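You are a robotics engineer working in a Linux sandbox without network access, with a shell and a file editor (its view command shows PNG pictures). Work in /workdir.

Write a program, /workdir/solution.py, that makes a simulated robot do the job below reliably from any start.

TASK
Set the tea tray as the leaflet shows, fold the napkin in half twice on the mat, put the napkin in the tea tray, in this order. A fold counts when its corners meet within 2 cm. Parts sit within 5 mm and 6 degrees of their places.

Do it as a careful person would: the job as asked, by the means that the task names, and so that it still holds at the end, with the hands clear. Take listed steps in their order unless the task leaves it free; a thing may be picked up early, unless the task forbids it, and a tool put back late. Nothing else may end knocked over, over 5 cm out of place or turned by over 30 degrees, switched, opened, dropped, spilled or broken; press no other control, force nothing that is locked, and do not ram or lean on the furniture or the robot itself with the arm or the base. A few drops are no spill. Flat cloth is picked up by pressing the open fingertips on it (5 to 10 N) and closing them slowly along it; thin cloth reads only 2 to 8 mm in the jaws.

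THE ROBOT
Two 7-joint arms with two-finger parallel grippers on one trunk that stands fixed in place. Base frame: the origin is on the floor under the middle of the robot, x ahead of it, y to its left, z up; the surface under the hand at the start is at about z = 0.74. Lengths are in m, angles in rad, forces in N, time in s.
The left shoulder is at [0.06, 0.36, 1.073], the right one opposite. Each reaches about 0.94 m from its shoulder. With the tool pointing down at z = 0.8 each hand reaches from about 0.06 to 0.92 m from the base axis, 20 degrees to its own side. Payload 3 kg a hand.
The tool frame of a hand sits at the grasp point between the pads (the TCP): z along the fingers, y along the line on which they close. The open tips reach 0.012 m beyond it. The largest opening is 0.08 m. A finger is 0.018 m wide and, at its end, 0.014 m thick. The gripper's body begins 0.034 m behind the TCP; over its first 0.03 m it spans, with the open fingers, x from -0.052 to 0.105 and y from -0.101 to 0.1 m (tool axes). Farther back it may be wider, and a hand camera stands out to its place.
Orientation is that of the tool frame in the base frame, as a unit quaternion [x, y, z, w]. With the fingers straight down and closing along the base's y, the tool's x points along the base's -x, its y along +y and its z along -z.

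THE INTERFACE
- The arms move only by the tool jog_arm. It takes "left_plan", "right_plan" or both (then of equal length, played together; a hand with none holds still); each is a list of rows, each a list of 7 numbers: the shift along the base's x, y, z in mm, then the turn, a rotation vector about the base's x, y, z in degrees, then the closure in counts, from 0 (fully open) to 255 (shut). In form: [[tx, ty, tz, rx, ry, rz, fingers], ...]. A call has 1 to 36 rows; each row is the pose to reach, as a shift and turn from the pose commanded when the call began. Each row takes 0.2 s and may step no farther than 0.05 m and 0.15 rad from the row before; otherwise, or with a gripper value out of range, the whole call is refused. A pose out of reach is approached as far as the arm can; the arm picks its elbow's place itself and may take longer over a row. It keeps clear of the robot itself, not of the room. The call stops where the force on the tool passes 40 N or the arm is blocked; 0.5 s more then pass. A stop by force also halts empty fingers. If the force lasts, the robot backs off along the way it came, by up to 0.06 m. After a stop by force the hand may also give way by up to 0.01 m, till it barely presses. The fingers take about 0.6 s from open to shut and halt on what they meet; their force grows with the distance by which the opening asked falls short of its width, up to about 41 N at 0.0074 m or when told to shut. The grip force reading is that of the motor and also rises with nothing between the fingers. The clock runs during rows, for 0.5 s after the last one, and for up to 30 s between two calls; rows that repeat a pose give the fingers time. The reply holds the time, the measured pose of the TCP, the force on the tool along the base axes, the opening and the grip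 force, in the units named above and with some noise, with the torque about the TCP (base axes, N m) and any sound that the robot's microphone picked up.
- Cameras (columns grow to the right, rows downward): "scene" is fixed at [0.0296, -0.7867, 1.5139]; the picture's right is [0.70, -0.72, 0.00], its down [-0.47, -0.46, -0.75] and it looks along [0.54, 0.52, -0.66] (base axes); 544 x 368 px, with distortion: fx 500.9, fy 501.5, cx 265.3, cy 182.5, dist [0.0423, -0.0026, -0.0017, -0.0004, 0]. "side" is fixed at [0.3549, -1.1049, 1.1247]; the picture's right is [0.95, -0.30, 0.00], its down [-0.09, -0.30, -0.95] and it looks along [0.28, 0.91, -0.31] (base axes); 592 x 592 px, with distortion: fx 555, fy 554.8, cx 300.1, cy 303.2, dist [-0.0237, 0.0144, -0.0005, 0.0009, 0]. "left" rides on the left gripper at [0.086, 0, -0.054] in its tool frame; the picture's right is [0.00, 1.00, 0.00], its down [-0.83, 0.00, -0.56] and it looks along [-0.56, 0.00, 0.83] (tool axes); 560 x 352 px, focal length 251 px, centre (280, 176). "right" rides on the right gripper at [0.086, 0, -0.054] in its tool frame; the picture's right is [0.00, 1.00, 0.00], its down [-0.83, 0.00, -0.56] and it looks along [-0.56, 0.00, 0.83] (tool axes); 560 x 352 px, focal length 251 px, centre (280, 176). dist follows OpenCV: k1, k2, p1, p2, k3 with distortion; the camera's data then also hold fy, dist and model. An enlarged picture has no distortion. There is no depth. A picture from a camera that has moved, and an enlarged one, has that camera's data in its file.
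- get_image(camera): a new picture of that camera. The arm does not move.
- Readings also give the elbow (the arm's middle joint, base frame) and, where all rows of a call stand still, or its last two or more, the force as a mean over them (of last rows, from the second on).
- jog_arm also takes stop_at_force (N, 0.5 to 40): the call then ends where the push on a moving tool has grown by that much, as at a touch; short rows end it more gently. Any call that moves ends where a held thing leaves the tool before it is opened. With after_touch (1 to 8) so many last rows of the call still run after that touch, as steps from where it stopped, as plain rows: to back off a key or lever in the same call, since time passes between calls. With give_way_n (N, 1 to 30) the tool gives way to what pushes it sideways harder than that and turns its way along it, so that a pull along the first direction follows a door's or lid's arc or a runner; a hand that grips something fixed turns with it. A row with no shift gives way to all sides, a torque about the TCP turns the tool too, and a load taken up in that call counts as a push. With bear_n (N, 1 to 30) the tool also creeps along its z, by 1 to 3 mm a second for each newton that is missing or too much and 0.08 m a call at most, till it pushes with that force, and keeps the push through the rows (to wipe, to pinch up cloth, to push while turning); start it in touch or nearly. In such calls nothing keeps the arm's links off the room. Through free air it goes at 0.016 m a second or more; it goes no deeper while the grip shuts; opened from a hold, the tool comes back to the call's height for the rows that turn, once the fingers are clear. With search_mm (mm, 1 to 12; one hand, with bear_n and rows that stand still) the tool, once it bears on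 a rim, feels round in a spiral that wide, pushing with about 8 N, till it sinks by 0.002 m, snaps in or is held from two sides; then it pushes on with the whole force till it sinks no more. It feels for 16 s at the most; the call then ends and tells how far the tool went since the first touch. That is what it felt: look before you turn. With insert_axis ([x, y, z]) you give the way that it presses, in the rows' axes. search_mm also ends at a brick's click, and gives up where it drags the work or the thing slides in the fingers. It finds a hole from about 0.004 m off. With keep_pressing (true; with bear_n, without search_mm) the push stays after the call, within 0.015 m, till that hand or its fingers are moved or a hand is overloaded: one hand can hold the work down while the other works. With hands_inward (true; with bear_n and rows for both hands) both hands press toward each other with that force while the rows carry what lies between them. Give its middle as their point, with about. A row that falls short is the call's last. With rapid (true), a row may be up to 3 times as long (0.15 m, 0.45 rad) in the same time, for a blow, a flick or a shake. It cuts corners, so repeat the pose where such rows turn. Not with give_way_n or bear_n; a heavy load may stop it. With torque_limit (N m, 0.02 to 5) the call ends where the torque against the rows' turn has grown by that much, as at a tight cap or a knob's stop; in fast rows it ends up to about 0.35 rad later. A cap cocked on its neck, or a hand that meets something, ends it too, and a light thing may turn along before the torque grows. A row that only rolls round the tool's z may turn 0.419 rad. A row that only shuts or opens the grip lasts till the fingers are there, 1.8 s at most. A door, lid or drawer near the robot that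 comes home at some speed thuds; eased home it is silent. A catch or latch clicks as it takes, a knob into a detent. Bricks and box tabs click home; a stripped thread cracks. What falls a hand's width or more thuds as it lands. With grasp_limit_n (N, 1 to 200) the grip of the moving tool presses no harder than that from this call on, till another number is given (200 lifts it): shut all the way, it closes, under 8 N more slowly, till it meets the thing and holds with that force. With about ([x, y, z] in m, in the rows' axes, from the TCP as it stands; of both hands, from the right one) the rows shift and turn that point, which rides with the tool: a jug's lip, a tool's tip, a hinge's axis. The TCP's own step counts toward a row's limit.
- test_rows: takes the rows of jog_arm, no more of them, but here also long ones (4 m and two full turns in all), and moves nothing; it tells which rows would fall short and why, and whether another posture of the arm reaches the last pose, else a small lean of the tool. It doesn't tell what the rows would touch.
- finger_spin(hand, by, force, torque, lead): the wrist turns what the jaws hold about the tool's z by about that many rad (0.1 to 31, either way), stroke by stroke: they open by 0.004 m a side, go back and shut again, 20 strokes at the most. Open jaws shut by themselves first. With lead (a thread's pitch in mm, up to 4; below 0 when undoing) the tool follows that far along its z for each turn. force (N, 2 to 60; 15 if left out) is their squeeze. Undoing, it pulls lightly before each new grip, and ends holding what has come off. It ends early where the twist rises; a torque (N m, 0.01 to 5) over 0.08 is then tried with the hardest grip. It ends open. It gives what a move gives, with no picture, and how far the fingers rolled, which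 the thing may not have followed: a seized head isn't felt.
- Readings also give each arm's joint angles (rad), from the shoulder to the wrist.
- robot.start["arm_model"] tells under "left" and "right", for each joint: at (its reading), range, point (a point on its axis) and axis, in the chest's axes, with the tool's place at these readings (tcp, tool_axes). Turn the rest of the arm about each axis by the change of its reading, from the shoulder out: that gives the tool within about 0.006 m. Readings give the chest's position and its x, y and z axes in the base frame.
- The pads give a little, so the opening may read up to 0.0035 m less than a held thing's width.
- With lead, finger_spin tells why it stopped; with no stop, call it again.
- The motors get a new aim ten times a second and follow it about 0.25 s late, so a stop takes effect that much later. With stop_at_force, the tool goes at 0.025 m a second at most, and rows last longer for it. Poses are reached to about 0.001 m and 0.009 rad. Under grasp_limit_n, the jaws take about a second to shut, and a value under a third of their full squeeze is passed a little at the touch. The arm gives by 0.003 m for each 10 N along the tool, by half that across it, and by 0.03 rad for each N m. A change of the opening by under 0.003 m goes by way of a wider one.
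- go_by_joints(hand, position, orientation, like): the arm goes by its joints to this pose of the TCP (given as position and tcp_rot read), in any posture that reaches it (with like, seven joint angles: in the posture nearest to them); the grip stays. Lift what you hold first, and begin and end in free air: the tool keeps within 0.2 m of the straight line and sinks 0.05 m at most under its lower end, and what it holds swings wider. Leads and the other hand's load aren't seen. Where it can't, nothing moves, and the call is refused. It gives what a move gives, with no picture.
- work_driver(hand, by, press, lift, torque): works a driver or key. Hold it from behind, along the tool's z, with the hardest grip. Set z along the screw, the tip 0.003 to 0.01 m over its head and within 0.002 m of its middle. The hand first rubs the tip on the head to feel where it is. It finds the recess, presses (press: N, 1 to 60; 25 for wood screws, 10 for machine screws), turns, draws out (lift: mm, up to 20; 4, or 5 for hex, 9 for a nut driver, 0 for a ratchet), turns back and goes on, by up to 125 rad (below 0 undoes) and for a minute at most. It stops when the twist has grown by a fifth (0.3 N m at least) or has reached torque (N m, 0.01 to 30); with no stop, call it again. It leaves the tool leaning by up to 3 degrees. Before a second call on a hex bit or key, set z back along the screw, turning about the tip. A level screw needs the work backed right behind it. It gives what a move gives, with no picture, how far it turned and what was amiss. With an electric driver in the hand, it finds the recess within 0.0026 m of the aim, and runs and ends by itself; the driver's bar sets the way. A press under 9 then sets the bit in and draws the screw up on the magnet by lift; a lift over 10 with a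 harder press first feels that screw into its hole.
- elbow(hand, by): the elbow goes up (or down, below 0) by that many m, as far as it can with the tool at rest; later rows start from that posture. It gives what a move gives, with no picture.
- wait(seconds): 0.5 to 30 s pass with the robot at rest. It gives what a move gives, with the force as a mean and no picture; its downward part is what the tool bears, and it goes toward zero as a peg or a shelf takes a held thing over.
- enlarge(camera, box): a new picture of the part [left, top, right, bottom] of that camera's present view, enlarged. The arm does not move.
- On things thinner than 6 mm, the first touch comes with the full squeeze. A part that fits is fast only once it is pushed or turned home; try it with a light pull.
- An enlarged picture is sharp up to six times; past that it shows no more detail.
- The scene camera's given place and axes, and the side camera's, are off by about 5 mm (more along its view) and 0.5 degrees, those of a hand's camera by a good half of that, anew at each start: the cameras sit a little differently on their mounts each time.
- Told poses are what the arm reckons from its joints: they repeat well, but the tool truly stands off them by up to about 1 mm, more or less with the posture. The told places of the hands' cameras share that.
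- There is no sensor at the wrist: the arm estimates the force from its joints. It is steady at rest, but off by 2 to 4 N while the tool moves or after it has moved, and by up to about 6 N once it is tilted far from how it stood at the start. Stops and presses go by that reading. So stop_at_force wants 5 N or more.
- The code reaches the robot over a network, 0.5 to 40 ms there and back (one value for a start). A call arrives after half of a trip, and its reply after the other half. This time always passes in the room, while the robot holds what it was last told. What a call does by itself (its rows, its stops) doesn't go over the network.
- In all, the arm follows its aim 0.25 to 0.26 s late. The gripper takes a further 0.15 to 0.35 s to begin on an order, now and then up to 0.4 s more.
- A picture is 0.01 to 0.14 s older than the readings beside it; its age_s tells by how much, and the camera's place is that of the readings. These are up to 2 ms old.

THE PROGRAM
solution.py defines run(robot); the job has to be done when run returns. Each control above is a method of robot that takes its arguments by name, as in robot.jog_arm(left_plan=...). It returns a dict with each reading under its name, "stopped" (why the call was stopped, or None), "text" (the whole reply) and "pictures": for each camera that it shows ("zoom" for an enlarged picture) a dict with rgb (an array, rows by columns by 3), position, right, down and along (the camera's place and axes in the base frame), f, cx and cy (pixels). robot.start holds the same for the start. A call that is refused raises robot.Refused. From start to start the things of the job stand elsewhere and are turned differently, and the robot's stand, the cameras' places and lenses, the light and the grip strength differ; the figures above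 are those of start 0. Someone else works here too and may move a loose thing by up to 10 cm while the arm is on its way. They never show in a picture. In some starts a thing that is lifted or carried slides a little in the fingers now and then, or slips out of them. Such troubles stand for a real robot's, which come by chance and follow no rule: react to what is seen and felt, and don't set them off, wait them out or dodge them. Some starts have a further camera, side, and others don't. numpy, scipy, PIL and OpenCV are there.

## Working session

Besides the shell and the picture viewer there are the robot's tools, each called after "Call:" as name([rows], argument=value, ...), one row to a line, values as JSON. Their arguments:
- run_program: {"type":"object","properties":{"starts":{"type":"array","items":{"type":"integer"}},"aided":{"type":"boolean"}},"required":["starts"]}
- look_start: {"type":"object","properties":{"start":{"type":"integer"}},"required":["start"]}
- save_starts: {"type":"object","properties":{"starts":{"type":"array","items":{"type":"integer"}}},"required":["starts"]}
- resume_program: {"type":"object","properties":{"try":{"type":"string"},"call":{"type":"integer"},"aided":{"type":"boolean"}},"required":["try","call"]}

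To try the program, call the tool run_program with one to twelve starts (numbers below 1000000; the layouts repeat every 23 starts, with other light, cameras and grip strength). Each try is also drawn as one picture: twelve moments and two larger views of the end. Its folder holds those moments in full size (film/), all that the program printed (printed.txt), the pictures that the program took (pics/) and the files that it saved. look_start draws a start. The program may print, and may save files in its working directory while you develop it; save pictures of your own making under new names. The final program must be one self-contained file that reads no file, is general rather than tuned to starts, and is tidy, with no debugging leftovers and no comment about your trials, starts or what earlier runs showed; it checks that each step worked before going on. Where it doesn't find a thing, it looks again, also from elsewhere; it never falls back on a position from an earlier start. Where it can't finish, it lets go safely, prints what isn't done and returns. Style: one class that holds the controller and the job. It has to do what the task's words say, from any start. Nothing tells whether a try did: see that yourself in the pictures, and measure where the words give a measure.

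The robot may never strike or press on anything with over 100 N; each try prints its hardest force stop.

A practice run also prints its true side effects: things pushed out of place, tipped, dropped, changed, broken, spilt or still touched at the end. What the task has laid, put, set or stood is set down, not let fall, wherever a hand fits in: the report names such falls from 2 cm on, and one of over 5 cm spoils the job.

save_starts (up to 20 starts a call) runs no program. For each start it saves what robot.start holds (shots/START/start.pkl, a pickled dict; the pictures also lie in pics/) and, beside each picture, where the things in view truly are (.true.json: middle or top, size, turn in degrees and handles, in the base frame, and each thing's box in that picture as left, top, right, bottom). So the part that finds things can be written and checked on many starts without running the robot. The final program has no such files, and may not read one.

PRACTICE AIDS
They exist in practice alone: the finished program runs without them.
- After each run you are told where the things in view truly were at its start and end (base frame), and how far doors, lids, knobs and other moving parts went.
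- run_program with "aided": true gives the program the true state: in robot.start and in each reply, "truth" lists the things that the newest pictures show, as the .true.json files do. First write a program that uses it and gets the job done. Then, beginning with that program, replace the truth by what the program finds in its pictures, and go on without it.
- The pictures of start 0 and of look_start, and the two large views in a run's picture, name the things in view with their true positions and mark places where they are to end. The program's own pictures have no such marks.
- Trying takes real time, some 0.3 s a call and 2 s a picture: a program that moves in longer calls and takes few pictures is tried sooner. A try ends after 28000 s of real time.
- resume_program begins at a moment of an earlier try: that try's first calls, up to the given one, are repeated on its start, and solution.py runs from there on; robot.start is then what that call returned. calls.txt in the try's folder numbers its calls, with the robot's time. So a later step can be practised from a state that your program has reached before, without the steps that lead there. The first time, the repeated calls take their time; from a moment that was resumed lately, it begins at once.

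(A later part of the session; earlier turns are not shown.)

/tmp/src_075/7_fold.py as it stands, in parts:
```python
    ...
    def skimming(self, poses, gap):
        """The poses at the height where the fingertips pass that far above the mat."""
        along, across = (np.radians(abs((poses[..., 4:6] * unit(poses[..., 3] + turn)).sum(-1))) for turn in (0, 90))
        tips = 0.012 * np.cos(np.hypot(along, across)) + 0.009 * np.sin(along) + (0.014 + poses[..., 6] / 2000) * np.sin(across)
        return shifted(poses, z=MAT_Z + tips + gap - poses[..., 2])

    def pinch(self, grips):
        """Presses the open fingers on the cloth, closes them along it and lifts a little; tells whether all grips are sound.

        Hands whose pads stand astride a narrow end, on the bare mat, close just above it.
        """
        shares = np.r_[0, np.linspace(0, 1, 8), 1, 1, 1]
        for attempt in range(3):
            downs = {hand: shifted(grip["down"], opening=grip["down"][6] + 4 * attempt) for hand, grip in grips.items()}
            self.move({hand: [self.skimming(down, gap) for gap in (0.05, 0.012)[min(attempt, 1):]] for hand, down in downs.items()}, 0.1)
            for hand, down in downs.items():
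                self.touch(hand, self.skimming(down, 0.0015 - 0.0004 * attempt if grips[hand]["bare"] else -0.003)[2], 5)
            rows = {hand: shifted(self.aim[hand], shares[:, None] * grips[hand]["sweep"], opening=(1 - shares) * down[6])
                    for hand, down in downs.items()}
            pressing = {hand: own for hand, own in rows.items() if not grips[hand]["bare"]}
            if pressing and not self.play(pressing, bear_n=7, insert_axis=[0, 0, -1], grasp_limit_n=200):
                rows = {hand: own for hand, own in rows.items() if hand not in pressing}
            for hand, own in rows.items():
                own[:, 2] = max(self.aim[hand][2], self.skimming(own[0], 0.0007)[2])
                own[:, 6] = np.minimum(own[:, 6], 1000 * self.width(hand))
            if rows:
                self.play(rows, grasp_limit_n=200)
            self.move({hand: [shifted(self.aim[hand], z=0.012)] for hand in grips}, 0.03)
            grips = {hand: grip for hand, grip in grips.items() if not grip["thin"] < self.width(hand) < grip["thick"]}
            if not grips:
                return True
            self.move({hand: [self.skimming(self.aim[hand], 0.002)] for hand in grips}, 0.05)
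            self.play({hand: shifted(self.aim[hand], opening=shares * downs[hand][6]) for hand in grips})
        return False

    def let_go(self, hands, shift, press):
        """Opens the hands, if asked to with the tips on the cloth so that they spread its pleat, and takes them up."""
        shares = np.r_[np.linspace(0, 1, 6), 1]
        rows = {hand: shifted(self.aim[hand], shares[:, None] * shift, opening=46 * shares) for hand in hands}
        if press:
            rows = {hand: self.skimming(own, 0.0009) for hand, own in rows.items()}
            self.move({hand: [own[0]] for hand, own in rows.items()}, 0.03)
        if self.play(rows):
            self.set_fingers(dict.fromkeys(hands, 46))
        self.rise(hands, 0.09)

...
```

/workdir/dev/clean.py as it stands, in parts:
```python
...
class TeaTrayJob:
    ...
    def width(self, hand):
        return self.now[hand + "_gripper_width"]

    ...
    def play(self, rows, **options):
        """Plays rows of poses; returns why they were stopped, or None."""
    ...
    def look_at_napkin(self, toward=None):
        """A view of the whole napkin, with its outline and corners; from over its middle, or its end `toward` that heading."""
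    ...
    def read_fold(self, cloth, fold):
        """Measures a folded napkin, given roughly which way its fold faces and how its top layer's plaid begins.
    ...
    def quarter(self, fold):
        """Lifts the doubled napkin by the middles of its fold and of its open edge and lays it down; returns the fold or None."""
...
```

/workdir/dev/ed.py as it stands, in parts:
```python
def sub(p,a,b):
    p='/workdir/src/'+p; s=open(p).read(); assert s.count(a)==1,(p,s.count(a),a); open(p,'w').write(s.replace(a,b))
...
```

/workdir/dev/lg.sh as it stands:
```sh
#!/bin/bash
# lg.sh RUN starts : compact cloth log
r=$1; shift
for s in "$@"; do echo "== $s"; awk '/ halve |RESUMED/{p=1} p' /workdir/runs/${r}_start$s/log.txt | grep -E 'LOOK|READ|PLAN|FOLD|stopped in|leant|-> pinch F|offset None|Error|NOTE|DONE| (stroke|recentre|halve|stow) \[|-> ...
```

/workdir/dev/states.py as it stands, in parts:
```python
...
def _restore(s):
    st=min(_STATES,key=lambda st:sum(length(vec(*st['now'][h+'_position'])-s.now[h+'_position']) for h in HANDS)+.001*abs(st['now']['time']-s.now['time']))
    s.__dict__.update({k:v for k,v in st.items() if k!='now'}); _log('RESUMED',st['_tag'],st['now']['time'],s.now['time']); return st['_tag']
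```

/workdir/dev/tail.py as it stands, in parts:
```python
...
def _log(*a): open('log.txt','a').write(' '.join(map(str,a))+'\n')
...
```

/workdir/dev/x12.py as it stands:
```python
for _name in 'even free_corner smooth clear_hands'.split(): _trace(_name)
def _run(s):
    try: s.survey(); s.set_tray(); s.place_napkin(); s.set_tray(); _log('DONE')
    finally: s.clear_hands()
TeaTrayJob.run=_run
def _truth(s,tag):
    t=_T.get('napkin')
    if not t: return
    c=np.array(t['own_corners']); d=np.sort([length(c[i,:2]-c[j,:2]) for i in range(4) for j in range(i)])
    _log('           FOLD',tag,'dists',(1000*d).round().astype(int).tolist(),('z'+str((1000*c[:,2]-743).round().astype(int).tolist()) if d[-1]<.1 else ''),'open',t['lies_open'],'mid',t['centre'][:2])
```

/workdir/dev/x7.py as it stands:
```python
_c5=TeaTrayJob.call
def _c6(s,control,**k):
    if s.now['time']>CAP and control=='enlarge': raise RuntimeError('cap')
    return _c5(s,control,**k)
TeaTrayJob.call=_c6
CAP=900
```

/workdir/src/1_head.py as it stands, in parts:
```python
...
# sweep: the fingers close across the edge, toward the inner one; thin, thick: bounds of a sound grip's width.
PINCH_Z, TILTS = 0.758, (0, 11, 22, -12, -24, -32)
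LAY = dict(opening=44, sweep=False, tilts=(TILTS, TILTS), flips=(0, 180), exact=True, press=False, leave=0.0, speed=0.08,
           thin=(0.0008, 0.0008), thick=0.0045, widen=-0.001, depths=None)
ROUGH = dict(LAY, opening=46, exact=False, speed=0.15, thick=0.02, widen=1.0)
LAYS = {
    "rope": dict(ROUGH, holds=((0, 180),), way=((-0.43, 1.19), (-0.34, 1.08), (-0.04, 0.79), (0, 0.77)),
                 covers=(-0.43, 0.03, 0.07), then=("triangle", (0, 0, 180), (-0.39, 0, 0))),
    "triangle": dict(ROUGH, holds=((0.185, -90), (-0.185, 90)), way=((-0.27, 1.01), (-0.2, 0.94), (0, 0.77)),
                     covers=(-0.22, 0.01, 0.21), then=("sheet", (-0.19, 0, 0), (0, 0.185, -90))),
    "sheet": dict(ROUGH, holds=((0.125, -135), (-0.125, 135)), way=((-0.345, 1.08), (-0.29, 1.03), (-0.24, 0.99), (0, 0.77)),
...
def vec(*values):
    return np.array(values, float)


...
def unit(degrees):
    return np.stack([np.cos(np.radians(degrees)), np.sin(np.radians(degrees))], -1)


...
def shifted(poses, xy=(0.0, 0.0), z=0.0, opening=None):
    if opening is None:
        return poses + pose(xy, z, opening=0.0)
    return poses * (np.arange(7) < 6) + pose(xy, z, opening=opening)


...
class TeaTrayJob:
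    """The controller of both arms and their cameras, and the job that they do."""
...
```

View /workdir/dev/a.png

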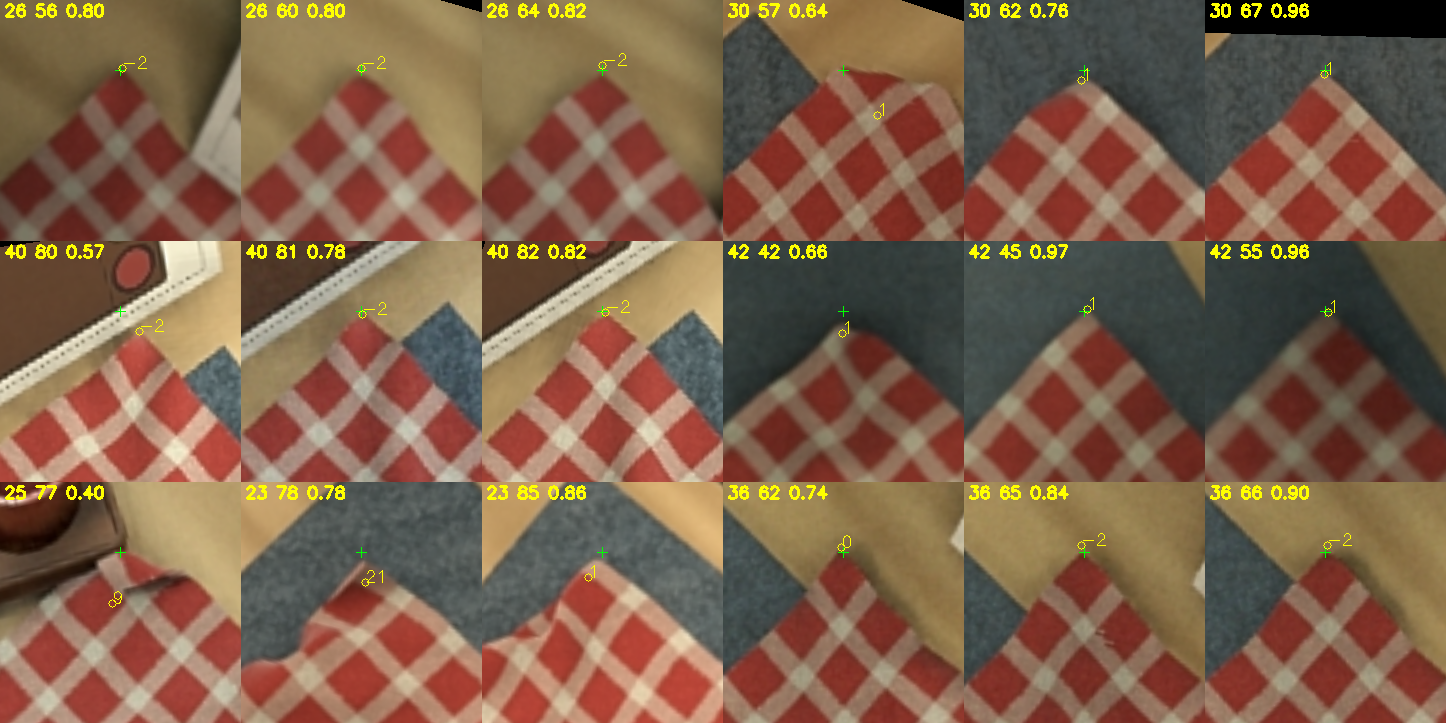

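```bash
cd /workdir; for s in 23 28 30 32 33 36 40 42; do awk -v s=$s '/ halve /{p=1} p&&/PLAN /{pl=$0} p&&/ pinch \[/{ph="pinch"} p&&/-> pinch/{ph="draw"} p&&/ let_go /{ph="letgo"} p&&/ stroke \[/{ph="stroke"} p&&/passed its limit/{gsub(/ +/," ",pl); l=$0; sub(/stopped in row/,"row",l); sub(/: the force.*/,"",l); gsub(/ +/," ",l); print s, ph, substr(pl,6,120), "||", l}' runs/080_start$s/log.txt; done | sed -E 's/0\./\./g; s/cost //; s/site //' | cut -c1-270
```

```text
23 letgo  square -.02 [.7276, -.0154, -.0014] l [ .696 -.027] -150>-90 t11 L11 r [ .448 -.106] -3>90 t-12 L12 ||  . l[.7292, .1211, .7567] F[-1.8, .0, 3.8] w.0043 g.8 r[.7281, -.151, .7569] F[-.5, -.3, 2.0] w.0043 g1.4 row 2 (right hand)
23 letgo  corner -.07 [.4986, -.1201, 46.0886] r [ .49 -.129] 46>46 t-12 L12 ||  . r[.498, -.1207, .7572] F[-1.3, -1.0, 2.7] w.0084 g.5 row 2 (right hand)
28 letgo  sheet 1.12 [.5795, .0148, 18.1543] r [ .586 -.084] 14>45 t-12 L44 l [.72 .149] -95>-45 t0 L44 ||  . l[.5787, .1396, .7562] F[.2, .4, -.7] w.009 g.0 r[.5801, -.11, .7584] F[.9, -.5, 1.9] w.0085 g.5 row 2 (right hand)
30 letgo  sheet .72 [.5605, -.0448, 179.8775] r [ .74 -.128] 89>45 t0 L32 l [.541 .065] 11>-45 t-24 L44 ||  . l[.5611, .0797, .7575] F[-.5, -1.1, 3.2] w.0097 g.1 r[.5613, -.1695, .7575] F[.0, 1.8, .5] w.007 g.6 row 2 (left hand)
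32 letgo  sheet 1.19 [.6703, .0955, -.0284] l [.561 .284] -94>-135 t0 L22 r [.623 .026] 162>135 t0 L0 ||  . l[.6708, .2208, .7552] F[-1.9, -.4, -.2] w.0085 g.0 r[.6708, -.029, .7574] F[-1.1, -1.7, 4.4] w.0049 g1.0 row 2 (right hand)
32 letgo  square 1.49 [.3828, .0957, 179.9716] r [ .479 -.015] 87>90 t0 L12 l [.465 .207] -84>-90 t-12 L12 ||  . l[.3827, .2127, .7584] F[-1.1, .3, 1.4] w.01 g.0 r[.384, -.0211, .7579] F[.6, -2.5, 3.0] w.0083 g.0 row 2 (right hand)
32 letgo  sheet 1.15 [.6703, .0955, -.0284] l [.556 .302] -98>-135 t0 L22 r [.619 .007] 176>135 t0 L0 ||  . l[.6704, .2207, .7553] F[.0, -.1, .7] w.0177 g.0 r[.671, -.0285, .7585] F[.1, -1.0, 3.1] w.0096 g1.5 row 2 (left hand)
32 letgo  sheet 1.15 [.6703, .0955, -.0284] l [.556 .302] -98>-135 t0 L22 r [.619 .007] 176>135 t0 L0 ||  . l[.6704, .2205, .7554] F[-.4, .5, -.6] w.0456 g.0 r[.6708, -.0284, .7584] F[1.0, -.4, 2.0] w.0465 g.0 row 1 (left hand)
33 letgo  sheet .96 [.5205, .0445, 179.95] r [ .483 -.045] 75>45 t0 L32 l [.472 .228] -41>-45 t-12 L22 ||  . l[.5208, .1687, .7568] F[-3.7, 1.4, 3.2] w.0034 g.3 r[.5202, -.0793, .7567] F[.1, .2, 4.1] w.0084 g1.0 row 2 (left hand)
36 letgo  sheet 2.53 [.5972, -.2074, 195.1315] r [ .609 -.084] 3>60 t-12 L44 l [.8 .118] -97>-30 t0 L44 ||  . l[.5644, -.0868, .7591] F[-1.1, 1.3, -1.0] w.0099 g.0 r[.6303, -.3285, .7572] F[1.2, .6, 4.0] w.0021 g12.7 row 2 (right hand)
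36 letgo  sheet 2.67 [.5972, -.2074, 195.1315] r [ .58 -.204] 43>60 t-12 L44 l [.586 .081] -43>-30 t-12 L44 ||  . l[.5636, -.0868, .7585] F[-1.1, .3, 1.5] w.0092 g.1 r[.6305, -.3277, .7576] F[-1.6, -.4, 2.4] w.0057 g.1 row 2 (right hand)
40 letgo  sheet .89 [.5604, -.0543, 18.0661] r [ .59 -.114] -1>45 t0 L32 l [.773 .072] -105>-45 t-12 L44 ||  . l[.5605, .0701, .7581] F[2.2, -1.3, 2.0] w.0025 g34.4 r[.5606, -.179, .7568] F[.1, 1.0, -.4] w.0018 g31.3 row 3 (right hand)
42 letgo  sheet 1.92 [.5847, -.1987, 195.0192] r [ .565 -.371] 57>60 t0 L44 l [ .52 -.147] -45>-30 t-12 L44 ||  . l[.5553, -.0758, .7576] F[.5, .4, 1.0] w.0138 g2.9 r[.6194, -.3222, .7586] F[1.7, 1.7, 2.3] w.0093 g.3 row 2 (left hand)
```

```bash
cd /workdir; cat src/2_motion.py
```

```text
    # ---------------------------------------------------------------- moving

    def call(self, control, **arguments):
        reply = getattr(self.robot, control)(**arguments)
        self.now.update(reply)
        return reply

    @staticmethod
    def tilt(poses):
        return Rotation.from_rotvec(np.stack([poses[..., 5], -poses[..., 4], 0 * poses[..., 4]], -1), degrees=True)

    def turn(self, poses):
        spin = Rotation.from_rotvec(poses[..., 3, None] * UP, degrees=True)
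        return self.tilt(poses) * spin * Rotation.from_quat([0, 1, 0, 0])

    def measured(self, hand):
        x, _, z = Rotation.from_quat(self.now[hand + "_tcp_rot"]).as_matrix().T
        place = self.now[hand + "_position"]
        result = pose(place, place[2], 0, normed(z[:2]) * np.degrees(np.arccos(min(1, -z[2]))), self.aim[hand][6])
        result[3] = wrap(heading(-self.tilt(result).inv().apply(x)), self.aim[hand][3])
        return result

    def width(self, hand):
        return self.now[hand + "_gripper_width"]

    @staticmethod
    def rows(start, ways, speed, spin=36.0):
        """Cuts the ways of the hands into rows of 0.2 s; all hands pass their n-th pose together."""
        keys = {hand: np.array([start[hand], *way]) for hand, way in ways.items()}
        steps = np.diff(list(keys.values()), axis=1)
        lasts = np.maximum(length(steps[..., :3]) / speed, length(steps[..., 3:6]) / spin).max(0)
        times = np.r_[0, np.cumsum(np.maximum(lasts, 0.1))]
        count = int(np.ceil(times[-1] / 0.2))
        moments = np.arange(1, count + 1) / count * times[-1]
        return {hand: np.array([np.interp(moments, times, column) for column in key.T]).T for hand, key in keys.items()}

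    def play(self, rows, **options):
        """Plays rows of poses; returns why they were stopped, or None."""
        count = len(next(iter(rows.values())))
        for first in range(0, count, 36):
            plans = {}
            for hand, poses in rows.items():
                poses = poses[first:first + 36]
                step = poses[0] - self.measured(hand)
                if length(step[:3]) > 0.049 or length(step[3:6]) > 8.4:
                    self.aim.update({hand: self.measured(hand) for hand in rows})
                    return FELL_SHORT
                turns = self.turn(poses) * Rotation.from_quat(self.now[hand + "_tcp_rot"]).inv()
                plans[hand + "_plan"] = np.c_[1000 * (poses[:, :3] - self.now[hand + "_position"]),
                                              turns.as_rotvec(degrees=True),
                                              np.round(255 * (1 - np.clip(poses[:, 6], 0, 80) / 80))].tolist()
                self.aim[hand] = poses[-1].copy()
            stopped = self.call("jog_arm", **plans, **options)["stopped"]
            for hand in rows:
                actual = self.measured(hand)
                miss = actual - self.aim[hand]
                if stopped or "bear_n" in options or length(miss[:3]) > 0.004 or length(miss[3:6]) > 1.2:
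                    self.aim[hand] = actual
                if "bear_n" not in options and (length(miss[:3]) > 0.015 or length(miss[3:6]) > 6):
                    stopped = stopped or FELL_SHORT
            if stopped:
                return stopped
        return None

    def move(self, ways, speed=0.21, **options):
        return self.play(self.rows(self.aim, ways, speed), **options)

    def set_fingers(self, openings, **options):
        self.play({hand: np.array([shifted(self.measured(hand), opening=opening)] * 2)
                   for hand, opening in openings.items()}, **options)

    def touch(self, hand, lowest, force=6.0):
        """Lowers the hand till it meets something; tells whether it did."""
        goal = shifted(self.aim[hand], z=lowest - self.aim[hand][2])
        return bool(self.move({hand: [goal]}, 0.018, stop_at_force=force))

    def rise(self, hands, by=0.08):
        self.move({hand: [self.within_reach(hand, shifted(self.aim[hand], z=by))] for hand in hands}, 0.12)

    # ---------------------------------------------------------------- keeping clear

    def arm(self, hand, poses):
        """The arm at each of the poses: centres and radii of its balls, and how far its joints are from their ends."""
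        shape, poses = poses.shape[:-1], poses.reshape(-1, 7)
        tool = self.turn(poses).as_matrix()
        local = np.tile(np.r_[FINGER_BALLS, FINGER_BALLS, HAND_BALLS], (len(poses), 1, 1))
        local[:, :FINGERS, 1] += np.maximum(poses[:, 6:] / 2000, PARTS[self.load[hand]][0] if self.load[hand] else 0)
        local[:, :FINGERS // 2, 1] *= -1
        centres = poses[:, None, :3] + local[..., :3] @ tool.transpose(0, 2, 1)

        along = tool[:, :, 2]
        flange = poses[:, :3] - TOOL_LENGTH * along
        forearm = normed((flange - SHOULDER[hand]) * [1, 1, 0])
        for _ in range(3):
            outward = normed(forearm - along * (forearm * along).sum(1, keepdims=True))
            wrist = flange - WRIST_OFFSET * outward
            span = wrist - SHOULDER[hand]
            reach, level = length(span), normed(span * [1, 1, 0])
            opened = np.clip((UPPER_ARM ** 2 + reach ** 2 - FOREARM ** 2) / (2 * UPPER_ARM * reach), -1, 1)
            raised = (np.arcsin(span[:, 2] / reach) + np.arccos(opened))[:, None]
            elbow = SHOULDER[hand] + UPPER_ARM * (level * np.cos(raised) + UP * np.sin(raised))
            slope = np.arctan2((wrist - elbow)[:, 2], ((wrist - elbow) * level).sum(1)) - np.radians(12.1)
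            forearm = level * np.cos(slope)[:, None] + UP * np.sin(slope)[:, None]
        across, swing = np.cross(UP, level), np.maximum(0.088, 0.056 - 0.55 * UPPER_ARM * np.cos(raised))
        links = [elbow + share * (wrist - elbow) + side * half * across for side in (-1, 1)
                 for share, half in ((0, swing), (0.33, 0.06), (0.66, 0.035), (1, 0.035))]
        links += [(elbow + SHOULDER[hand]) / 2] + [elbow - 0.02 * UP + side * 0.05 * across for side in (-1, 1)]

        twist = SIDE[hand] * (poses[:, 3] - heading(self.tilt(poses).inv().apply(outward)))
        bend = np.degrees(np.arccos(np.clip((forearm * along).sum(1), -1, 1)))
        inward = np.degrees(slope - np.arctan2(along[:, 2], (along * level).sum(1)))
        angles = np.minimum.reduce([twist + 203, 113 - twist, bend - 9, inward + 3])
        joints = np.minimum.reduce([0.712 - reach, reach - 0.215, 0.002 * angles])
        radii = np.r_[local[0, :, 3], np.full(len(links), 0.062)]
        return np.concatenate([centres, np.stack(links, 1)], 1).reshape(*shape, -1, 3), radii, joints.reshape(shape)

    @staticmethod
    def outside(*distances):
        """Distance from a body, given the distances beyond its faces, which meet at right angles."""
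        distances = np.array(np.broadcast_arrays(*distances))
        return np.sqrt((np.maximum(distances, 0) ** 2).sum(0)) + np.minimum(distances.max(0), 0)

    def room(self, points, skip=()):
        """Distance of the points from the wall, the leaflet, the tray and the parts."""
        gaps = [np.full(points.shape[:-1], 1.0)]
        if self.wall is not None:
            gaps.append(abs(self.wall) - np.sign(self.wall) * points[..., 1])
        if self.leaflet is not None:
            front, side = np.moveaxis((points[..., :2] - self.leaflet[:2]) @ axes(self.leaflet[2]).T, -1, 0)
            face = front * np.cos(LEAFLET_SLOPE) + (points[..., 2] - TABLE_Z) * np.sin(LEAFLET_SLOPE)
            section = np.maximum.reduce([face, -front - LEAFLET_DEPTH, points[..., 2] - LEAFLET_TOP_Z])
            gaps.append(self.outside(section, abs(side) - self.leaflet[3]) - 0.004)
        if self.tray is not None and "tray" not in skip:
            local = (points[..., :2] - self.tray[:2]) @ axes(self.tray[2]).T
            beyond, hollow = abs(local) - TRAY_HALF, (COMPARTMENT_HALF - abs(local - COMPARTMENT)).min(-1)
            gaps.append(np.maximum(self.outside(beyond[..., 0], beyond[..., 1], points[..., 2] - TRAY_RIM_Z), hollow))
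        for name, foot in self.parts.items():
            if name not in skip and name not in self.load.values():
                radius, height, _ = PARTS[name]
                gaps.append(self.outside(length(points[..., :2] - foot[:2]) - radius, points[..., 2] - foot[2] - height))
        return np.min(gaps, 0)

    @staticmethod
    def between(*arms):
        """The least distance between two arms."""
        (a, b), radii = (arm[0].astype(np.float32) for arm in arms), arms[0][1]
        radii = (radii + np.interp(radii, (0.032, 0.05, 0.06, 0.062), (0, 0.015, 0.015, 0.025))).astype(np.float32)
        squares = (a * a).sum(-1)[..., None] + (b * b).sum(-1)[..., None, :] - 2 * a @ np.swapaxes(b, -1, -2)
        return (np.sqrt(np.maximum(squares, 0)) - (radii[:, None] + radii)).min((-1, -2))

    def slack(self, poses, skip=(), apart=0.0):
        """For poses of one hand or of both, the least room that is left, in metres; below zero they can't be taken."""
        arms = [self.arm(hand, own) for hand, own in poses.items()]
        gaps = [self.between(*arms) - apart] if len(arms) == 2 else []
        for centres, radii, joints in arms:
            floor = (centres[..., FINGERS:, 2] - radii[FINGERS:]).min(-1) - MAT_Z
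            gaps += [joints, floor + 0.008, (self.room(centres, skip) - radii).min(-1)]
        return np.min(np.broadcast_arrays(*gaps), 0)

    def within_reach(self, hand, wanted):
        """The pose, moved toward the shoulder or away from it as far as the arm needs."""
        inward = normed(SHOULDER[hand][:2] - wanted[:2])
        steps = np.linspace(-0.12, 0.12, 25)
        options = shifted(wanted, steps[:, None] * inward)
        return options[np.argmax(np.minimum(self.arm(hand, options)[2], 0.008) - 0.1 * abs(steps))]

    def rest(self, hand):
        """Where an idle hand waits; near the wall it is farther ahead, since the drawn-back elbow swings out."""
        ahead = np.interp(self.wall * SIDE[hand], (0.55, 0.64), (0.55, 0.47)) if self.wall * SIDE[hand] > 0 else 0.47
        return pose((ahead, 0.33 * SIDE[hand]), 1.12, -45 * SIDE[hand], opening=self.aim[hand][6])

    def aside(self, hand, poses):
        """A waiting place that keeps the hand out of the way while the other takes these poses."""
        x, y, z = grid((0, -0.1, 0.1), vec(0, 0.1, 0.2) * SIDE[hand], (0, 0.08))
        options = shifted(self.rest(hand), np.c_[x, y], z)
        room = self.between(self.arm(hand, options[:, None]), self.arm(OTHER[hand], poses)).min(1)
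        worth = np.minimum(room, 0.06) + 2 * np.minimum(self.slack({hand: options}), 0.03) - 0.04 * length(np.c_[x, y, z])
        return options[np.argmax(worth)]

    def separate(self):
        """Moves arms that stand in each other's way apart, a step at a time."""
        x, y, z = grid(*[(0, -0.03, 0.03)] * 3)
        for hand in HANDS * 4:
            options = shifted(self.aim[hand], np.c_[x, y], np.maximum(z, min(0.9 - self.aim[hand][2], 0)))
            room = self.between(self.arm(hand, options), self.arm(OTHER[hand], self.aim[OTHER[hand]]))
            if room[0] > 0.03:
                return
            self.move({hand: [options[np.argmax(room + 2 * np.minimum(self.slack({hand: options}), 0.005))]]}, 0.08)

    def route(self, goals, low):
        """The quickest clear way to the goals that goes sideways no lower than `low`, as stages of ways; or None."""
        def arch(hand, height, by_rest):
            start, goal = self.aim[hand], goals[hand]
            if length(goal[:2] - start[:2]) < 0.015 and abs(goal[3] - start[3]) < 10 and height == low:
                return [start, (start + goal) / 2, goal, goal]
            ends = [self.within_reach(hand, shifted(end, z=height - end[2])) if end[2] < height else end
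                    for end in (start, goal)]
            middle = self.rest(hand) if by_rest else self.within_reach(hand, (ends[0] + ends[1]) / 2)
            return [ends[0], middle, ends[1], goal]

        orders = [[list(goals)]] + ([[[hand], [OTHER[hand]]] for hand in HANDS] if len(goals) == 2 else [])
        ends = {hand: np.array([self.aim[hand], goals.get(hand, self.aim[hand])]) for hand in HANDS}
        wanted = min(0.02, self.slack(ends).min() - 0.002)
        options = []
        for by_rest, height, order in itertools.product((False, True), (low, 0.92, 1.0, 1.07, 1.15), orders):
            place, least, count = dict(self.aim), 1.0, 0
            stages = [{hand: arch(hand, max(height, low), by_rest) for hand in group} for group in order]
            for ways in stages:
                rows = self.rows(place, ways, 0.1, 25)
                least = min(least, self.slack({**place, **rows}).min())
                count += len(next(iter(rows.values())))
                place.update({hand: way[-1] for hand, way in ways.items()})
            options.append((count + 6000 * max(0, wanted - least), least, stages))
            if least >= wanted:
                break
        _, least, stages = min(options, key=lambda option: option[0])
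        return stages if least > min(wanted, 0) - 0.006 else None

    def travel(self, goals, speed=0.21, low=0.85):
        """Takes the hands to their goals; an idle hand that is in the way steps aside. Tells whether they got there."""
        for _ in range(3):
            stages = self.route(goals, low)
            stopped = next(filter(None, (self.move(ways, speed) for ways in stages)), None) if stages else FELL_SHORT
            if not stopped:
                for hand in goals:
                    self.untwist(hand)
                return True
            self.separate()
            if "force" in stopped or "blocked" in stopped:
                break
            for hand in set(HANDS) - set(goals):
                goals = {**goals, hand: self.aside(hand, np.array([self.aim[OTHER[hand]], goals[OTHER[hand]]]))}
        return False

    def untwist(self, hand):
        """Brings the elbow back up where the first and third joints have wound apart; a raised and empty arm goes by its joints."""
        joints, place = vec(*self.now[hand + "_joint angles"]), self.aim[hand]
        if abs(joints[2]) > 0.4 and place[2] > 1.0 and place[6] > 0:
            like = joints * [0, 1, 0, 1, 0, 1, 1]
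            like[0] = -SIDE[hand] * np.radians(heading(place[:3] - TOOL_LENGTH * self.turn(place).apply(UP) - SHOULDER[hand]))
            with contextlib.suppress(self.robot.Refused):
                self.call("go_by_joints", hand=hand, position=self.now[hand + "_position"],
                          orientation=self.now[hand + "_tcp_rot"], like=like.tolist())
        if abs(self.now[hand + "_joint angles"][2]) > 0.8:
            with contextlib.suppress(self.robot.Refused):
                self.call("elbow", hand=hand, by=0.1)
```

```bash
cd /workdir; f(){ sed -n "/LOOK p$2 /,/LOOK p$3 /p" runs/080_start$1/log.txt | grep -E 'PLAN|pinch |^ +\. |let_go' | sed -E 's/ +/ /g; s/, sweep[^}]*//g; s/0\./\./g' | cut -c1-230; echo; }; f 42 60 63; f 40 88 91; f 24 53 56; f 32 64 67 | head -12; f 23 89 999 | head -12
```

```text
 PLAN second cost .54 site [.7452, -.075, .0192] l [ .597 -.073] -30>-90 t12 L12 r [ .724 -.147] 150>90 t21 L21
 577.0 #302 pinch [{left:{down:[.5958, -.0744, .758, -3.4122, 1.3489, -6.0746, 44.0]}, right:{down:[.7227, -.1485, .758, 149.5878, -18.1105, 1.6306, 44.0]}}] 
 . l[.597, -.0739, .7588] F[.1, 1.1, 1.1] w.0438 g.1 touch
 . r[.7231, -.1483, .7588] F[.8, .5, 3.4] w.0445 g.0 touch
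 . l[.5979, -.0753, .7589] F[2.3, -.5, 6.9] w.0 g27.3 r[.7235, -.1483, .7586] F[-.9, 2.9, 7.2] w.0016 g34.7 
 . l[.5959, -.0753, .7588] F[.0, -.8, .8] w.048 g.0 touch
 . r[.7233, -.1481, .7592] F[1.0, -.6, 3.9] w.0483 g.0 touch
 . l[.5971, -.0764, .7586] F[2.6, .8, 5.5] w.0019 g35.1 r[.7234, -.1479, .7589] F[1.2, .6, 7.4] w.0022 g34.9 
 . r[.7231, -.1482, .7593] F[.3, .8, 4.6] w.0518 g.1 touch
 . r[.724, -.1476, .7592] F[-.2, 2.0, 7.7] w.0029 g35.1 
 -> pinch True
 64.3 #322 let_go [[left, right], [.012, .0], False] 

 PLAN second cost .63 site [.7254, .0059, .0661] l [ .616 -.023] -29>-90 t12 L12 r [ .743 -.094] 151>90 t16 L16
 854.2 #420 pinch [{left:{down:[.6166, -.0229, .758, -29.1566, 1.4795, -5.8464, 44.0]}, right:{down:[.7411, -.0915, .758, 15.8434, -13.9727, 7.7952, 44.0]}}] 
 . l[.6171, -.0227, .7587] F[2.7, .4, -.3] w.0439 g.0 touch
 . r[.7413, -.0914, .7585] F[-.1, -.5, 1.1] w.0439 g.1 touch
 . l[.6173, -.0242, .7586] F[.9, -.9, 7.1] w.0076 g8.8 r[.7417, -.0918, .7583] F[-.5, .8, 6.9] w.0058 g4.2 
 -> pinch True
 882.6 #427 let_go [[left, right], [.012, .0], False] 

 PLAN second cost .06 site [.5959, .0342, 165.117] r [ .64 -.044] 45>75 t12 L12 l [.741 .058] -135>-105 t16 L21
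 505.7 #256 pinch [{right:{down:[.6437, -.039, .758, 45.1907, 8.457, 8.5135, 44.0]}, left:{down:[.7412, .0571, .758, -134.8093, -11.276, -11.3513, 44.0]}}] 
 . r[.6444, -.0383, .7589] F[1.5, 2.1, -1.2] w.0437 g.1 touch
 . l[.7417, .0567, .758] F[-1.1, 1.7, .3] w.0441 g.0 touch
 . l[.7418, .0569, .758] F[-1.6, .3, 6.0] w.0023 g21.8 r[.6454, -.0378, .7586] F[.9, 1.3, 6.8] w.002 g22.0 
 -> pinch True
 526.6 #263 let_go [[right, left], [-.0116, .0031], False] 

 PLAN second cost 5.59 site [.4829, .2206, 119.9716] r [.372 .157] 0>30 t20 L20 l [.523 .144] -180>-150 t21 L21
 657.5 #332 pinch [{right:{down:[.3759, .1545, .758, .4706, 19.9993, .1643, 44.0]}, left:{down:[.5115, .1445, .758, -179.5294, -2.9993, -.1725, 44.0]}}] 
 . r[.3759, .154, .7592] F[-.4, -1.2, .7] w.0438 g.3 touch
 . l[.5116, .1443, .7597] F[-1.1, -.7, .9] w.0439 g.1 touch
 . l[.5123, .1447, .7596] F[-1.3, 1.7, 6.8] w.0018 g36.5 r[.3762, .1545, .759] F[1.3, -1.1, 7.3] w.0065 g4.0 
 . l[.5115, .1446, .7597] F[-1.0, -.9, .5] w.0477 g.1 touch
 . l[.5122, .145, .7594] F[-3.4, -.4, 6.9] w.002 g33.6 
 . l[.5119, .1444, .7596] F[-.6, .6, .5] w.0523 g.0 touch
 . l[.5125, .1439, .7597] F[-2.3, -2.1, 3.2] w.0059 g2.6 stopped in row 8 (left hand): the held thing left the tool; the commanded pose is now the measured one
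 . l[.5122, .1445, .7597] F[.3, -.4, 2.7] w.002 g38.1 
 -> pinch False
 715.8 #352 let_go [[right, left], [-.0, .0], False] 
 PLAN second cost .06 site [.6426, .064, 14.9986] l [.533 .166] -59>-75 t-4 L12 r [.6 .039] 121>105 t21 L21
 879.6 #439 pinch [{left:{down:[.5326, .1676, .758, -59.0399, -2.0578, 3.4301, 44.0]}, right:{down:[.5991, .0404, .758, 12.9601, -1.8033, 18.008, 44.0]}}] 
 . l[.5331, .1674, .7579] F[.0, -1.8, -.4] w.044 g.1 touch
 . r[.5991, .0403, .7596] F[.0, -1.8, 2.1] w.044 g.0 touch
 . l[.5339, .1673, .7573] F[-1.0, -.9, 6.9] w.0086 g17.1 r[.6002, .0406, .7592] F[-.4, -.7, 7.0] w.0019 g41.8 
 . r[.5999, .0404, .7591] F[.4, -1.9, 1.1] w.0475 g.0 touch
 . r[.6004, .0397, .7589] F[-3.4, -4.2, 8.3] w.0019 g43.2 
 . r[.599, .0405, .7591] F[-.5, -2.0, .1] w.0524 g.1 touch
 . r[.5994, .0405, .7588] F[-1.1, -2.0, 7.3] w.0019 g38.3 
 -> pinch False
 926.0 #458 let_go [[left, right], [.0, .0], False] 
```

```bash
cd /workdir; cat dev/mkres.py dev/x13.py dev/build.sh; dev/lg.sh 062 3 | cut -c1-200 | tail -12; grep -n 'LOOK' runs/062_start3/log.txt | cut -c1-60 | tail -12; dev/lg.sh 079 3 | cut -c1-200; head -c 600 dev/states.py
```

```text
import sys,pickle,glob,base64,zlib
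S=[]
for a in sys.argv[1:]:
    run,s,n=a.split(':'); fs=sorted(glob.glob(f'/workdir/runs/{run}_start{s}/p*look.pkl'))
    f=fs[int(n)] if n.startswith('-') else glob.glob(f'/workdir/runs/{run}_start{s}/p{int(n):03d}_*.pkl')[0]
    p,st,T=pickle.load(open(f,'rb')); st['_tag']=a; g=glob.glob(f.rsplit('/',1)[0]+'/fold'+f.split('/p')[-1][:3]+'.pkl'); st['_fold']=pickle.load(open(g[0],'rb')) if g else None
    S.append(st); print(f'{run}_start{s}',st['_calls'],st['now']['time'])
open('/workdir/dev/states.py','w').write('''
import base64,zlib
_STATES=pickle.loads(zlib.decompress(base64.b64decode(%r)))
def _restore(s):
    st=min(_STATES,key=lambda st:sum(length(vec(*st['now'][h+'_position'])-s.now[h+'_position']) for h in HANDS)+.001*abs(st['now']['time']-s.now['time']))
    s.__dict__.update({k:v for k,v in st.items() if k!='now'}); _log('RESUMED',st['_tag'],st['now']['time'],s.now['time']); return st['_tag']
'''%base64.b64encode(zlib.compress(pickle.dumps(S))))
def _run(s):
    _restore(s)
    try: s.place_napkin(); _log('DONE')
    finally: s.clear_hands()
TeaTrayJob.run=_run
CAP=400
#!/bin/bash
cd /workdir; cat src/[0-8]*.py > dev/clean.py; cat dev/clean.py dev/tail.py "$@" > solution.py; python3 -c "import ast;ast.parse(open('solution.py').read())"; wc -l dev/clean.py
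== 3
 halve
19 p9 .25 (.40 .98 .40 .40) d76,102,155 rope:-0.22
59 p11 .46 (.40 .40 .40 .94) d22,158,435 triangle:0.28
99 p14 .48 (.87 .40 .40 .40) d8,304,435 sheet:1.43
140 p17 .86 (.86 .40 .97 .40) d256,295,445 stroke
154 p18 1.00 (.96 .67 .97 .93) d314,316,456 first:0.39
193 p21 .51 d5,26,332 READ [[1,2],[0,3],[0,1]] w [2,8] [0.99 .98] true [[[0,-4],[5,-2]],[[1,4],[21,21]]] stroke
203 p22 .51 d5,21,325 READ [[-1,1],[-9,0],[0,-2]] w [4,6] [0.99 .98] true [[[-1,3],[4,1]],[[2,6],[19,17]]] second:3.41 stow
247 p25 .27 d4,7,16 READ [[-1,-2],[-1,-8],[-1,-6]] w [9,11] [0.99 .99] T[[[12,-2],[5,-2],[1,-3],[0,9]]] carry:-0.14
278 p27 .30 d7,8,36 READ [[-1,0],[-2,-16],[-18,-16]] w [22,15] [0.99 .97] T[[[18,-15],[11,11],[-2,14],[4,10]]]

12:  19.2 #15   LOOK p9 area 0.25 0.40 0.98 0.40 0.40 [ 99 1
27:  59.3 #27   LOOK p11 area 0.46 0.40 0.40 0.40 0.94 [114 
46:  99.5 #41   LOOK p14 area 0.48 0.87 0.40 0.40 0.40 [292 
64: 140.2 #56   LOOK p17 area 0.86 0.86 0.40 0.97 0.40 [257 
72: 154.0 #64   LOOK p18 area 1.00 0.96 0.67 0.97 0.93 [329 
94: 193.0 #80   LOOK p21 area 0.51 0.92 0.96 0.98 0.98 [324 
103: 203.2 #88   LOOK p22 area 0.51 0.97 0.94 0.98 0.98 [167
125: 247.3 #104   LOOK p25 area 0.27 0.88 0.97 0.79 0.80 [16
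140: 278.0 #116   LOOK p27 area 0.30 0.98 0.63 0.70 0.67 [17
== 3
 halve
155 p1 1.00 (.96 .68 .97 .93) d314,316,456 corner:0.09
210 p3 .91 (.95 .63 .97 .93) d260,300,438 stroke
225 p4 .94 (.96 .87 .96 .92) d285,318,454 stroke
237 p5 1.00 (.96 .40 .96 .95) d312,324,475 corner:0.08
305 p7 .93 (.96 .64 .97 .94) d282,285,446 stroke
318 p8 1.01 (.97 .67 .97 .94) d312,316,461 corner:0.11
342 p10 .95 (.96 .89 .96 .95) d294,297,452 stroke
355 p11 1.00 (.97 .98 .95 .96) d320,321,472 first:1.14 if s.now['time']>CAP and control=='enlarge': raise RuntimeError('cap') RuntimeError('cap')


import base64,zlib
_STATES=pickle.loads(zlib.decompress(base64.b64decode(b'eJzN3HdcVMca8HELNqyxd9ca7L2gFwdDyMYgEmOwKy6wCEgTFizBXtG1xbXHGINojIoNsREOKiKiQaRJk2qJQWMlxhDjuyz8hpt23/d+3n+ufyR+w57Zc86ceeaZ50xYYrb18tgqpj/TDQsNFvrqGg9v01/MvLRuOoO+uU+gt9/8Pk4uvv7aPt6BXjoPjb+/Zr5BX8/JX+vi6xOg8w900Rm2GPQ1TJ806Gv5uJZ/ZIvBrspKg01VZ8NqwycGC7uqdrVWGtxr62u46ub7acsOqeY2zBCypvyn1fVV/2UYO3bsR2+Nf0z/sKuiMziH2Axblrvt9PBu+aLDyuJxZ9uniUEDy/68EKazXvJBTJV/+GMwHq6v4e8xy11ncK/lbl52Nu71/v1cmhpb7zktva+lV65oFlWn/YwuYUr95YkP/Jo9L2+9ykjr/KvJlk1KLWPemv70rvi2T63LWg803iVfjWvZ/XI3G+veamygvoa3b6CPrvy//PVLa5Z/ab+5q1+aO3z6sfhg/m/D
```

```bash
cd /workdir; grep -l -E "enlarge|get_image" dev/x*.py; grep -h -A12 -E "def _?(peek|snap|spy)" dev/x*.py | head -50; cat src/3_see.py | sed -n 1,140p
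```

```text
dev/x1.py
dev/x7.py
dev/x9.py
    # ---------------------------------------------------------------- pictures

    def picture(self, hand, around=None):
        """A picture of that hand's camera, enlarged to the points `around` if there are any."""
        tool = Rotation.from_quat(self.now[hand + "_tcp_rot"]).as_matrix()
        box = None
        if around is not None:
            nominal = dict(hand=hand, tool=tool, position=self.now[hand + "_position"] + tool @ CAMERA_PLACE,
                           axes=tool @ CAMERA_AXES, f=251.0, centre=vec(280, 176))
            pixels = self.pixels(nominal, np.reshape(around, (-1, 3)))
            box = np.r_[np.maximum(pixels.min(0), 0), np.minimum(pixels.max(0), [560, 352])].astype(int)
        if box is None or min(box[2:] - box[:2]) < 30:
            raw = self.call("get_image", camera=hand)["pictures"][hand]
        else:
            raw = self.call("enlarge", camera=hand, box=box.tolist())["pictures"]["zoom"]
        return self.develop(hand, raw)

    def develop(self, hand, raw):
        rgb = np.asarray(raw["rgb"], np.float32)
        logs = np.log(cv2.GaussianBlur(rgb, (0, 0), 0.9) + 4)
        colour = np.dstack([logs[..., 0] - logs[..., 1], logs[..., 2] - logs[..., 1], logs[..., 1]])
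        if hand not in self.wood:
            woody = colour[(abs(colour[..., 0] - 0.18) < 0.16) & (abs(colour[..., 1] + 0.47) < 0.25)]
            self.wood[hand] = np.median(woody[woody[:, 2] > np.percentile(woody[:, 2], 40)], 0)
        picture = dict(hand=hand, tool=Rotation.from_quat(self.now[hand + "_tcp_rot"]).as_matrix(),
                       position=vec(*raw["position"]), axes=np.array([raw["right"], raw["down"], raw["along"]]).T,
                       f=raw["f"], centre=vec(raw["cx"], raw["cy"]), rgb=rgb, colour=colour - self.wood[hand])
        balls = []
        for side in HANDS:
            place = shifted(self.measured(side), opening=1000 * self.width(side))
            centres, radii, _ = self.arm(side, place)
            count = FINGERS if side == hand else None
            balls.append(np.c_[centres, np.minimum(1.5 * radii, radii + 0.015)][:count])
            if self.load[side]:
                radius, height, _ = PARTS[self.load[side]]
                balls.append([[*(place[:3] - UP * drop), 1.45 * radius] for drop in (0, height - 0.025)])
        picture["clear"] = ~self.hidden(picture, np.concatenate(balls))
        return picture

    def hidden(self, picture, balls):
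        """The pixels that the balls (x, y, z, radius) cover."""
        height, width = picture["rgb"].shape[:2]
        origin, rays = self.rays(picture, np.stack(np.meshgrid(np.arange(2, width, 4), np.arange(2, height, 4)), -1))
        offsets = balls[:, :3] - origin
        depths = normed(rays) @ offsets.T
        covered = (depths > 0) & (length(offsets) ** 2 - depths ** 2 < balls[:, 3] ** 2)
        return cv2.resize(covered.any(-1).astype(np.uint8), (width, height), interpolation=cv2.INTER_NEAREST) > 0

    def camera(self, picture):
        """The camera's place and axes, corrected for how it sits on its mount."""
        mount, tool = self.mount[picture["hand"]], picture["tool"]
        return picture["position"] + tool @ mount[:3], Rotation.from_rotvec(tool @ mount[3:]).as_matrix() @ picture["axes"]

    def pixels(self, picture, points):
        origin, frame = self.camera(picture)
        local = (points - origin) @ frame
        return local[..., :2] / np.maximum(local[..., 2:], 1e-3) * picture["f"] + picture["centre"]

    def rays(self, picture, pixels):
        origin, frame = self.camera(picture)
        return origin, at_height((pixels - picture["centre"]) / picture["f"], 1.0) @ frame.T

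    def on_plane(self, picture, pixels, z):
        origin, rays = self.rays(picture, pixels)
        return origin[:2] + rays[..., :2] * ((z - origin[2]) / np.minimum(rays[..., 2], -1e-3))[..., None]

    def sample(self, picture, layer, points):
        """The layer's values where the points (rows by columns) show; NaN where they are out of sight."""
        pixels = (self.pixels(picture, points) - 0.5).astype(np.float32)
        values = cv2.remap(layer.astype(np.float32), pixels, None, cv2.INTER_LINEAR, borderMode=cv2.BORDER_REPLICATE)
        values[cv2.remap(picture["clear"].astype(np.uint8), pixels, None, cv2.INTER_NEAREST) == 0] = np.nan
        return values

    @staticmethod
    def plane(centre, half, step, z, angle=0.0):
        """A level grid of points; its first index runs along `angle`."""
        offsets = np.stack(np.meshgrid(*[np.arange(-h, h + step / 2, step) for h in half], indexing="ij"), -1)
        return at_height(centre[:2] + offsets @ axes(angle), z)

    @staticmethod
    def blobs(mask, least=1):
        """The connected parts of a mask, the largest first."""
        count, labels, stats, _ = cv2.connectedComponentsWithStats(mask.astype(np.uint8))
        order = 1 + np.argsort(-stats[1:count, cv2.CC_STAT_AREA])
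        return [labels == label for label in order if stats[label, cv2.CC_STAT_AREA] >= least]

    @staticmethod
    def morph(mask, operation, radius):
        disc = cv2.getStructuringElement(cv2.MORPH_ELLIPSE, (2 * int(radius) + 1,) * 2)
        return cv2.morphologyEx(mask.astype(np.uint8), operation, disc) > 0

    @staticmethod
    def outline(place, half, count=40):
        """Points along the sides of a rectangle at place (x, y, yaw), and their outward normals."""
        frame, along = axes(place[2]), np.linspace(-0.93, 0.93, count)[:, None]
        sides = [(sign * frame[i], half[i], half[1 - i] * frame[1 - i]) for i in (0, 1) for sign in (1, -1)]
        return (np.concatenate([place[:2] + distance * normal + along * side for normal, distance, side in sides]),
                np.repeat([side[0] for side in sides], count, 0))

    def viewpoint(self, hand, target, cover, height, other):
        """A pose from which the hand's camera looks down on the target from about that height and sees the `cover`."""
        yaw, lean, aside = grid(np.arange(-210, 211, 15), (-30, -22, -12, 0), np.linspace(-0.4, 0.4, 9))
        skew = np.degrees(np.arctan(aside)) - 23 - lean
        poses = pose((0, 0), 0, yaw, lean[:, None] * unit(yaw))
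        eye, tool = at_height(target[:2] - (aside * height)[:, None] * unit(yaw), TABLE_Z + height), self.turn(poses)
        poses[:, :3] = eye - tool.apply(CAMERA_PLACE)
        local = (cover - eye[:, None]) @ (tool.as_matrix() @ CAMERA_AXES)
        right, down = abs(local[..., 0]) / local[..., 2], local[..., 1] / local[..., 2]
        unseen = np.maximum.reduce([right - 1.08, abs(down) - 0.68, np.minimum(-down - 0.33, right - 0.3), 0 * down])
        cost = (4 * np.maximum(0.025 - self.slack({hand: poses, OTHER[hand]: other}), 0) + 0.012 * (aside / 0.2) ** 2
                + 0.0001 * (skew ** 2 + abs(yaw - self.aim[hand][3])) + 0.03 * length(poses[:, :3] - self.aim[hand][:3])
                + unseen.max(1))
        return cost.min(), poses[np.argmin(cost)]

    def view(self, hands, target, cover, height, enlarged=True):
        """Looks down on the target and the points round it with the hand that suits best; the other steps aside."""
        options, cover = [], at_height(cover, MAT_Z)
        for hand in hands:
            other = OTHER[hand]
            aside = {other: self.rest(other)} if length(self.aim[other][:2] - target[:2]) < 0.42 else {}
            if aside and length(aside[other][:2] - target[:2]) < 0.42:
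                aside[other][2] += 0.08
            cost, goal = self.viewpoint(hand, target, cover, height, aside.get(other, self.aim[other]))
            options.append((cost, hand, {hand: shifted(goal, opening=0 if self.load[hand] else 80), **aside}))
        _, hand, goals = min(options, key=lambda option: option[0])
        self.travel(goals)
        return self.picture(hand, cover if enlarged else None)
```

```bash
cd /workdir/dev; cp -r ../src /tmp/src_080; cat ed.py; python3 - <<'E'
from ed import *
sub('7_fold.py','''            if pressing and not self.play(pressing, bear_n=7, insert_axis=[0, 0, -1], grasp_limit_n=200):
                rows = {hand: own for hand, own in rows.items() if hand not in pressing}
''','''            if pressing and not self.play(pressing, grasp_limit_n=200, **PRESS):
                rows = {hand: own for hand, own in rows.items() if hand not in pressing}
                if min(self.now[hand + "_finger_force"] for hand in pressing) < 20:
                    self.play({hand: np.array([self.aim[hand]] * 3) for hand in pressing}, **PRESS)
''')
sub('7_fold.py','self.skimming(own, 0.0009)','self.skimming(own, 0.002)')
sub('1_head.py','''PINCH_Z, TILTS = 0.758, (0, 11, 22, -12, -24, -32)
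''','''PINCH_Z, TILTS = 0.758, (0, 11, 22, -12, -24, -32)
PRESS = dict(bear_n=7, insert_axis=[0, 0, -1])
''')
E
cat > x20.py <<'E'
def _peek(s,tag,at,half=.13):
    r=s.robot.get_image(camera='scene')['pictures']['scene']
    ax=np.array([r['right'],r['down'],r['along']]).T; l=(vec(*at)-vec(*r['position']))@ax; c=l[:2]/l[2]*r['f']+[r['cx'],r['cy']]; h=half/l[2]*r['f']
    z=s.robot.enlarge(camera='scene',box=[int(max(c[0]-h,0)),int(max(c[1]-h,0)),int(min(c[0]+h,543)),int(min(c[1]+h,367))])['pictures']['zoom']
    cv2.imwrite(f'peek_{tag}.png',np.asarray(z['rgb'])[...,::-1])
E
cat > x21.py <<'E'
LAYS['second'].update(tilts=((12,4,-4,-12,20),(-4,0,4,11)),depths=(0.008,0.009),thin=(0.0008,0.0008))
def _aim(s,lay,hold,hand,down,yaw,cloth,_f=TeaTrayJob.aim_grip):
    g=_f(s,lay,hold,hand,down,yaw,cloth)
    if g and lay is LAYS['second'] and hold==1:
        t=np.radians(down[4:6]@unit(yaw)); b=0.012*np.sin(t)-0.009*np.clip(t/.12,-1,1)
        g['down']=shifted(g['down'],(b-0.012*np.sin(t)-.009)*unit(yaw))
    return g
TeaTrayJob.aim_grip=_aim
def _lg(s,hands,*a,_f=TeaTrayJob.let_go):
    _log('   widths',[s.width(h) for h in hands]); return _f(s,hands,*a)
TeaTrayJob.let_go=_lg
def _run(s):
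    _restore(s); fold=s._fold
    fold=s.quarter(fold)
    s.read_fold(s.look_at_napkin(toward=fold['facing']+225),fold)
TeaTrayJob.run=_run
CAP=600
E
python3 mkres.py 062:3:22; cd ..; dev/build.sh dev/c1.py dev/x12.py dev/x7.py dev/states.py dev/x20.py dev/x21.py
```

```text
def sub(p,a,b):
    p='/workdir/src/'+p; s=open(p).read(); assert s.count(a)==1,(p,s.count(a),a); open(p,'w').write(s.replace(a,b))
def cut(p,a,b,new):
    p='/workdir/src/'+p; s=open(p).read(); i=s.index(a); j=s.index(b,i) if b else len(s); open(p,'w').write(s[:i]+new+s[j:])
062_start3 88 203.2
1790 dev/clean.py
```

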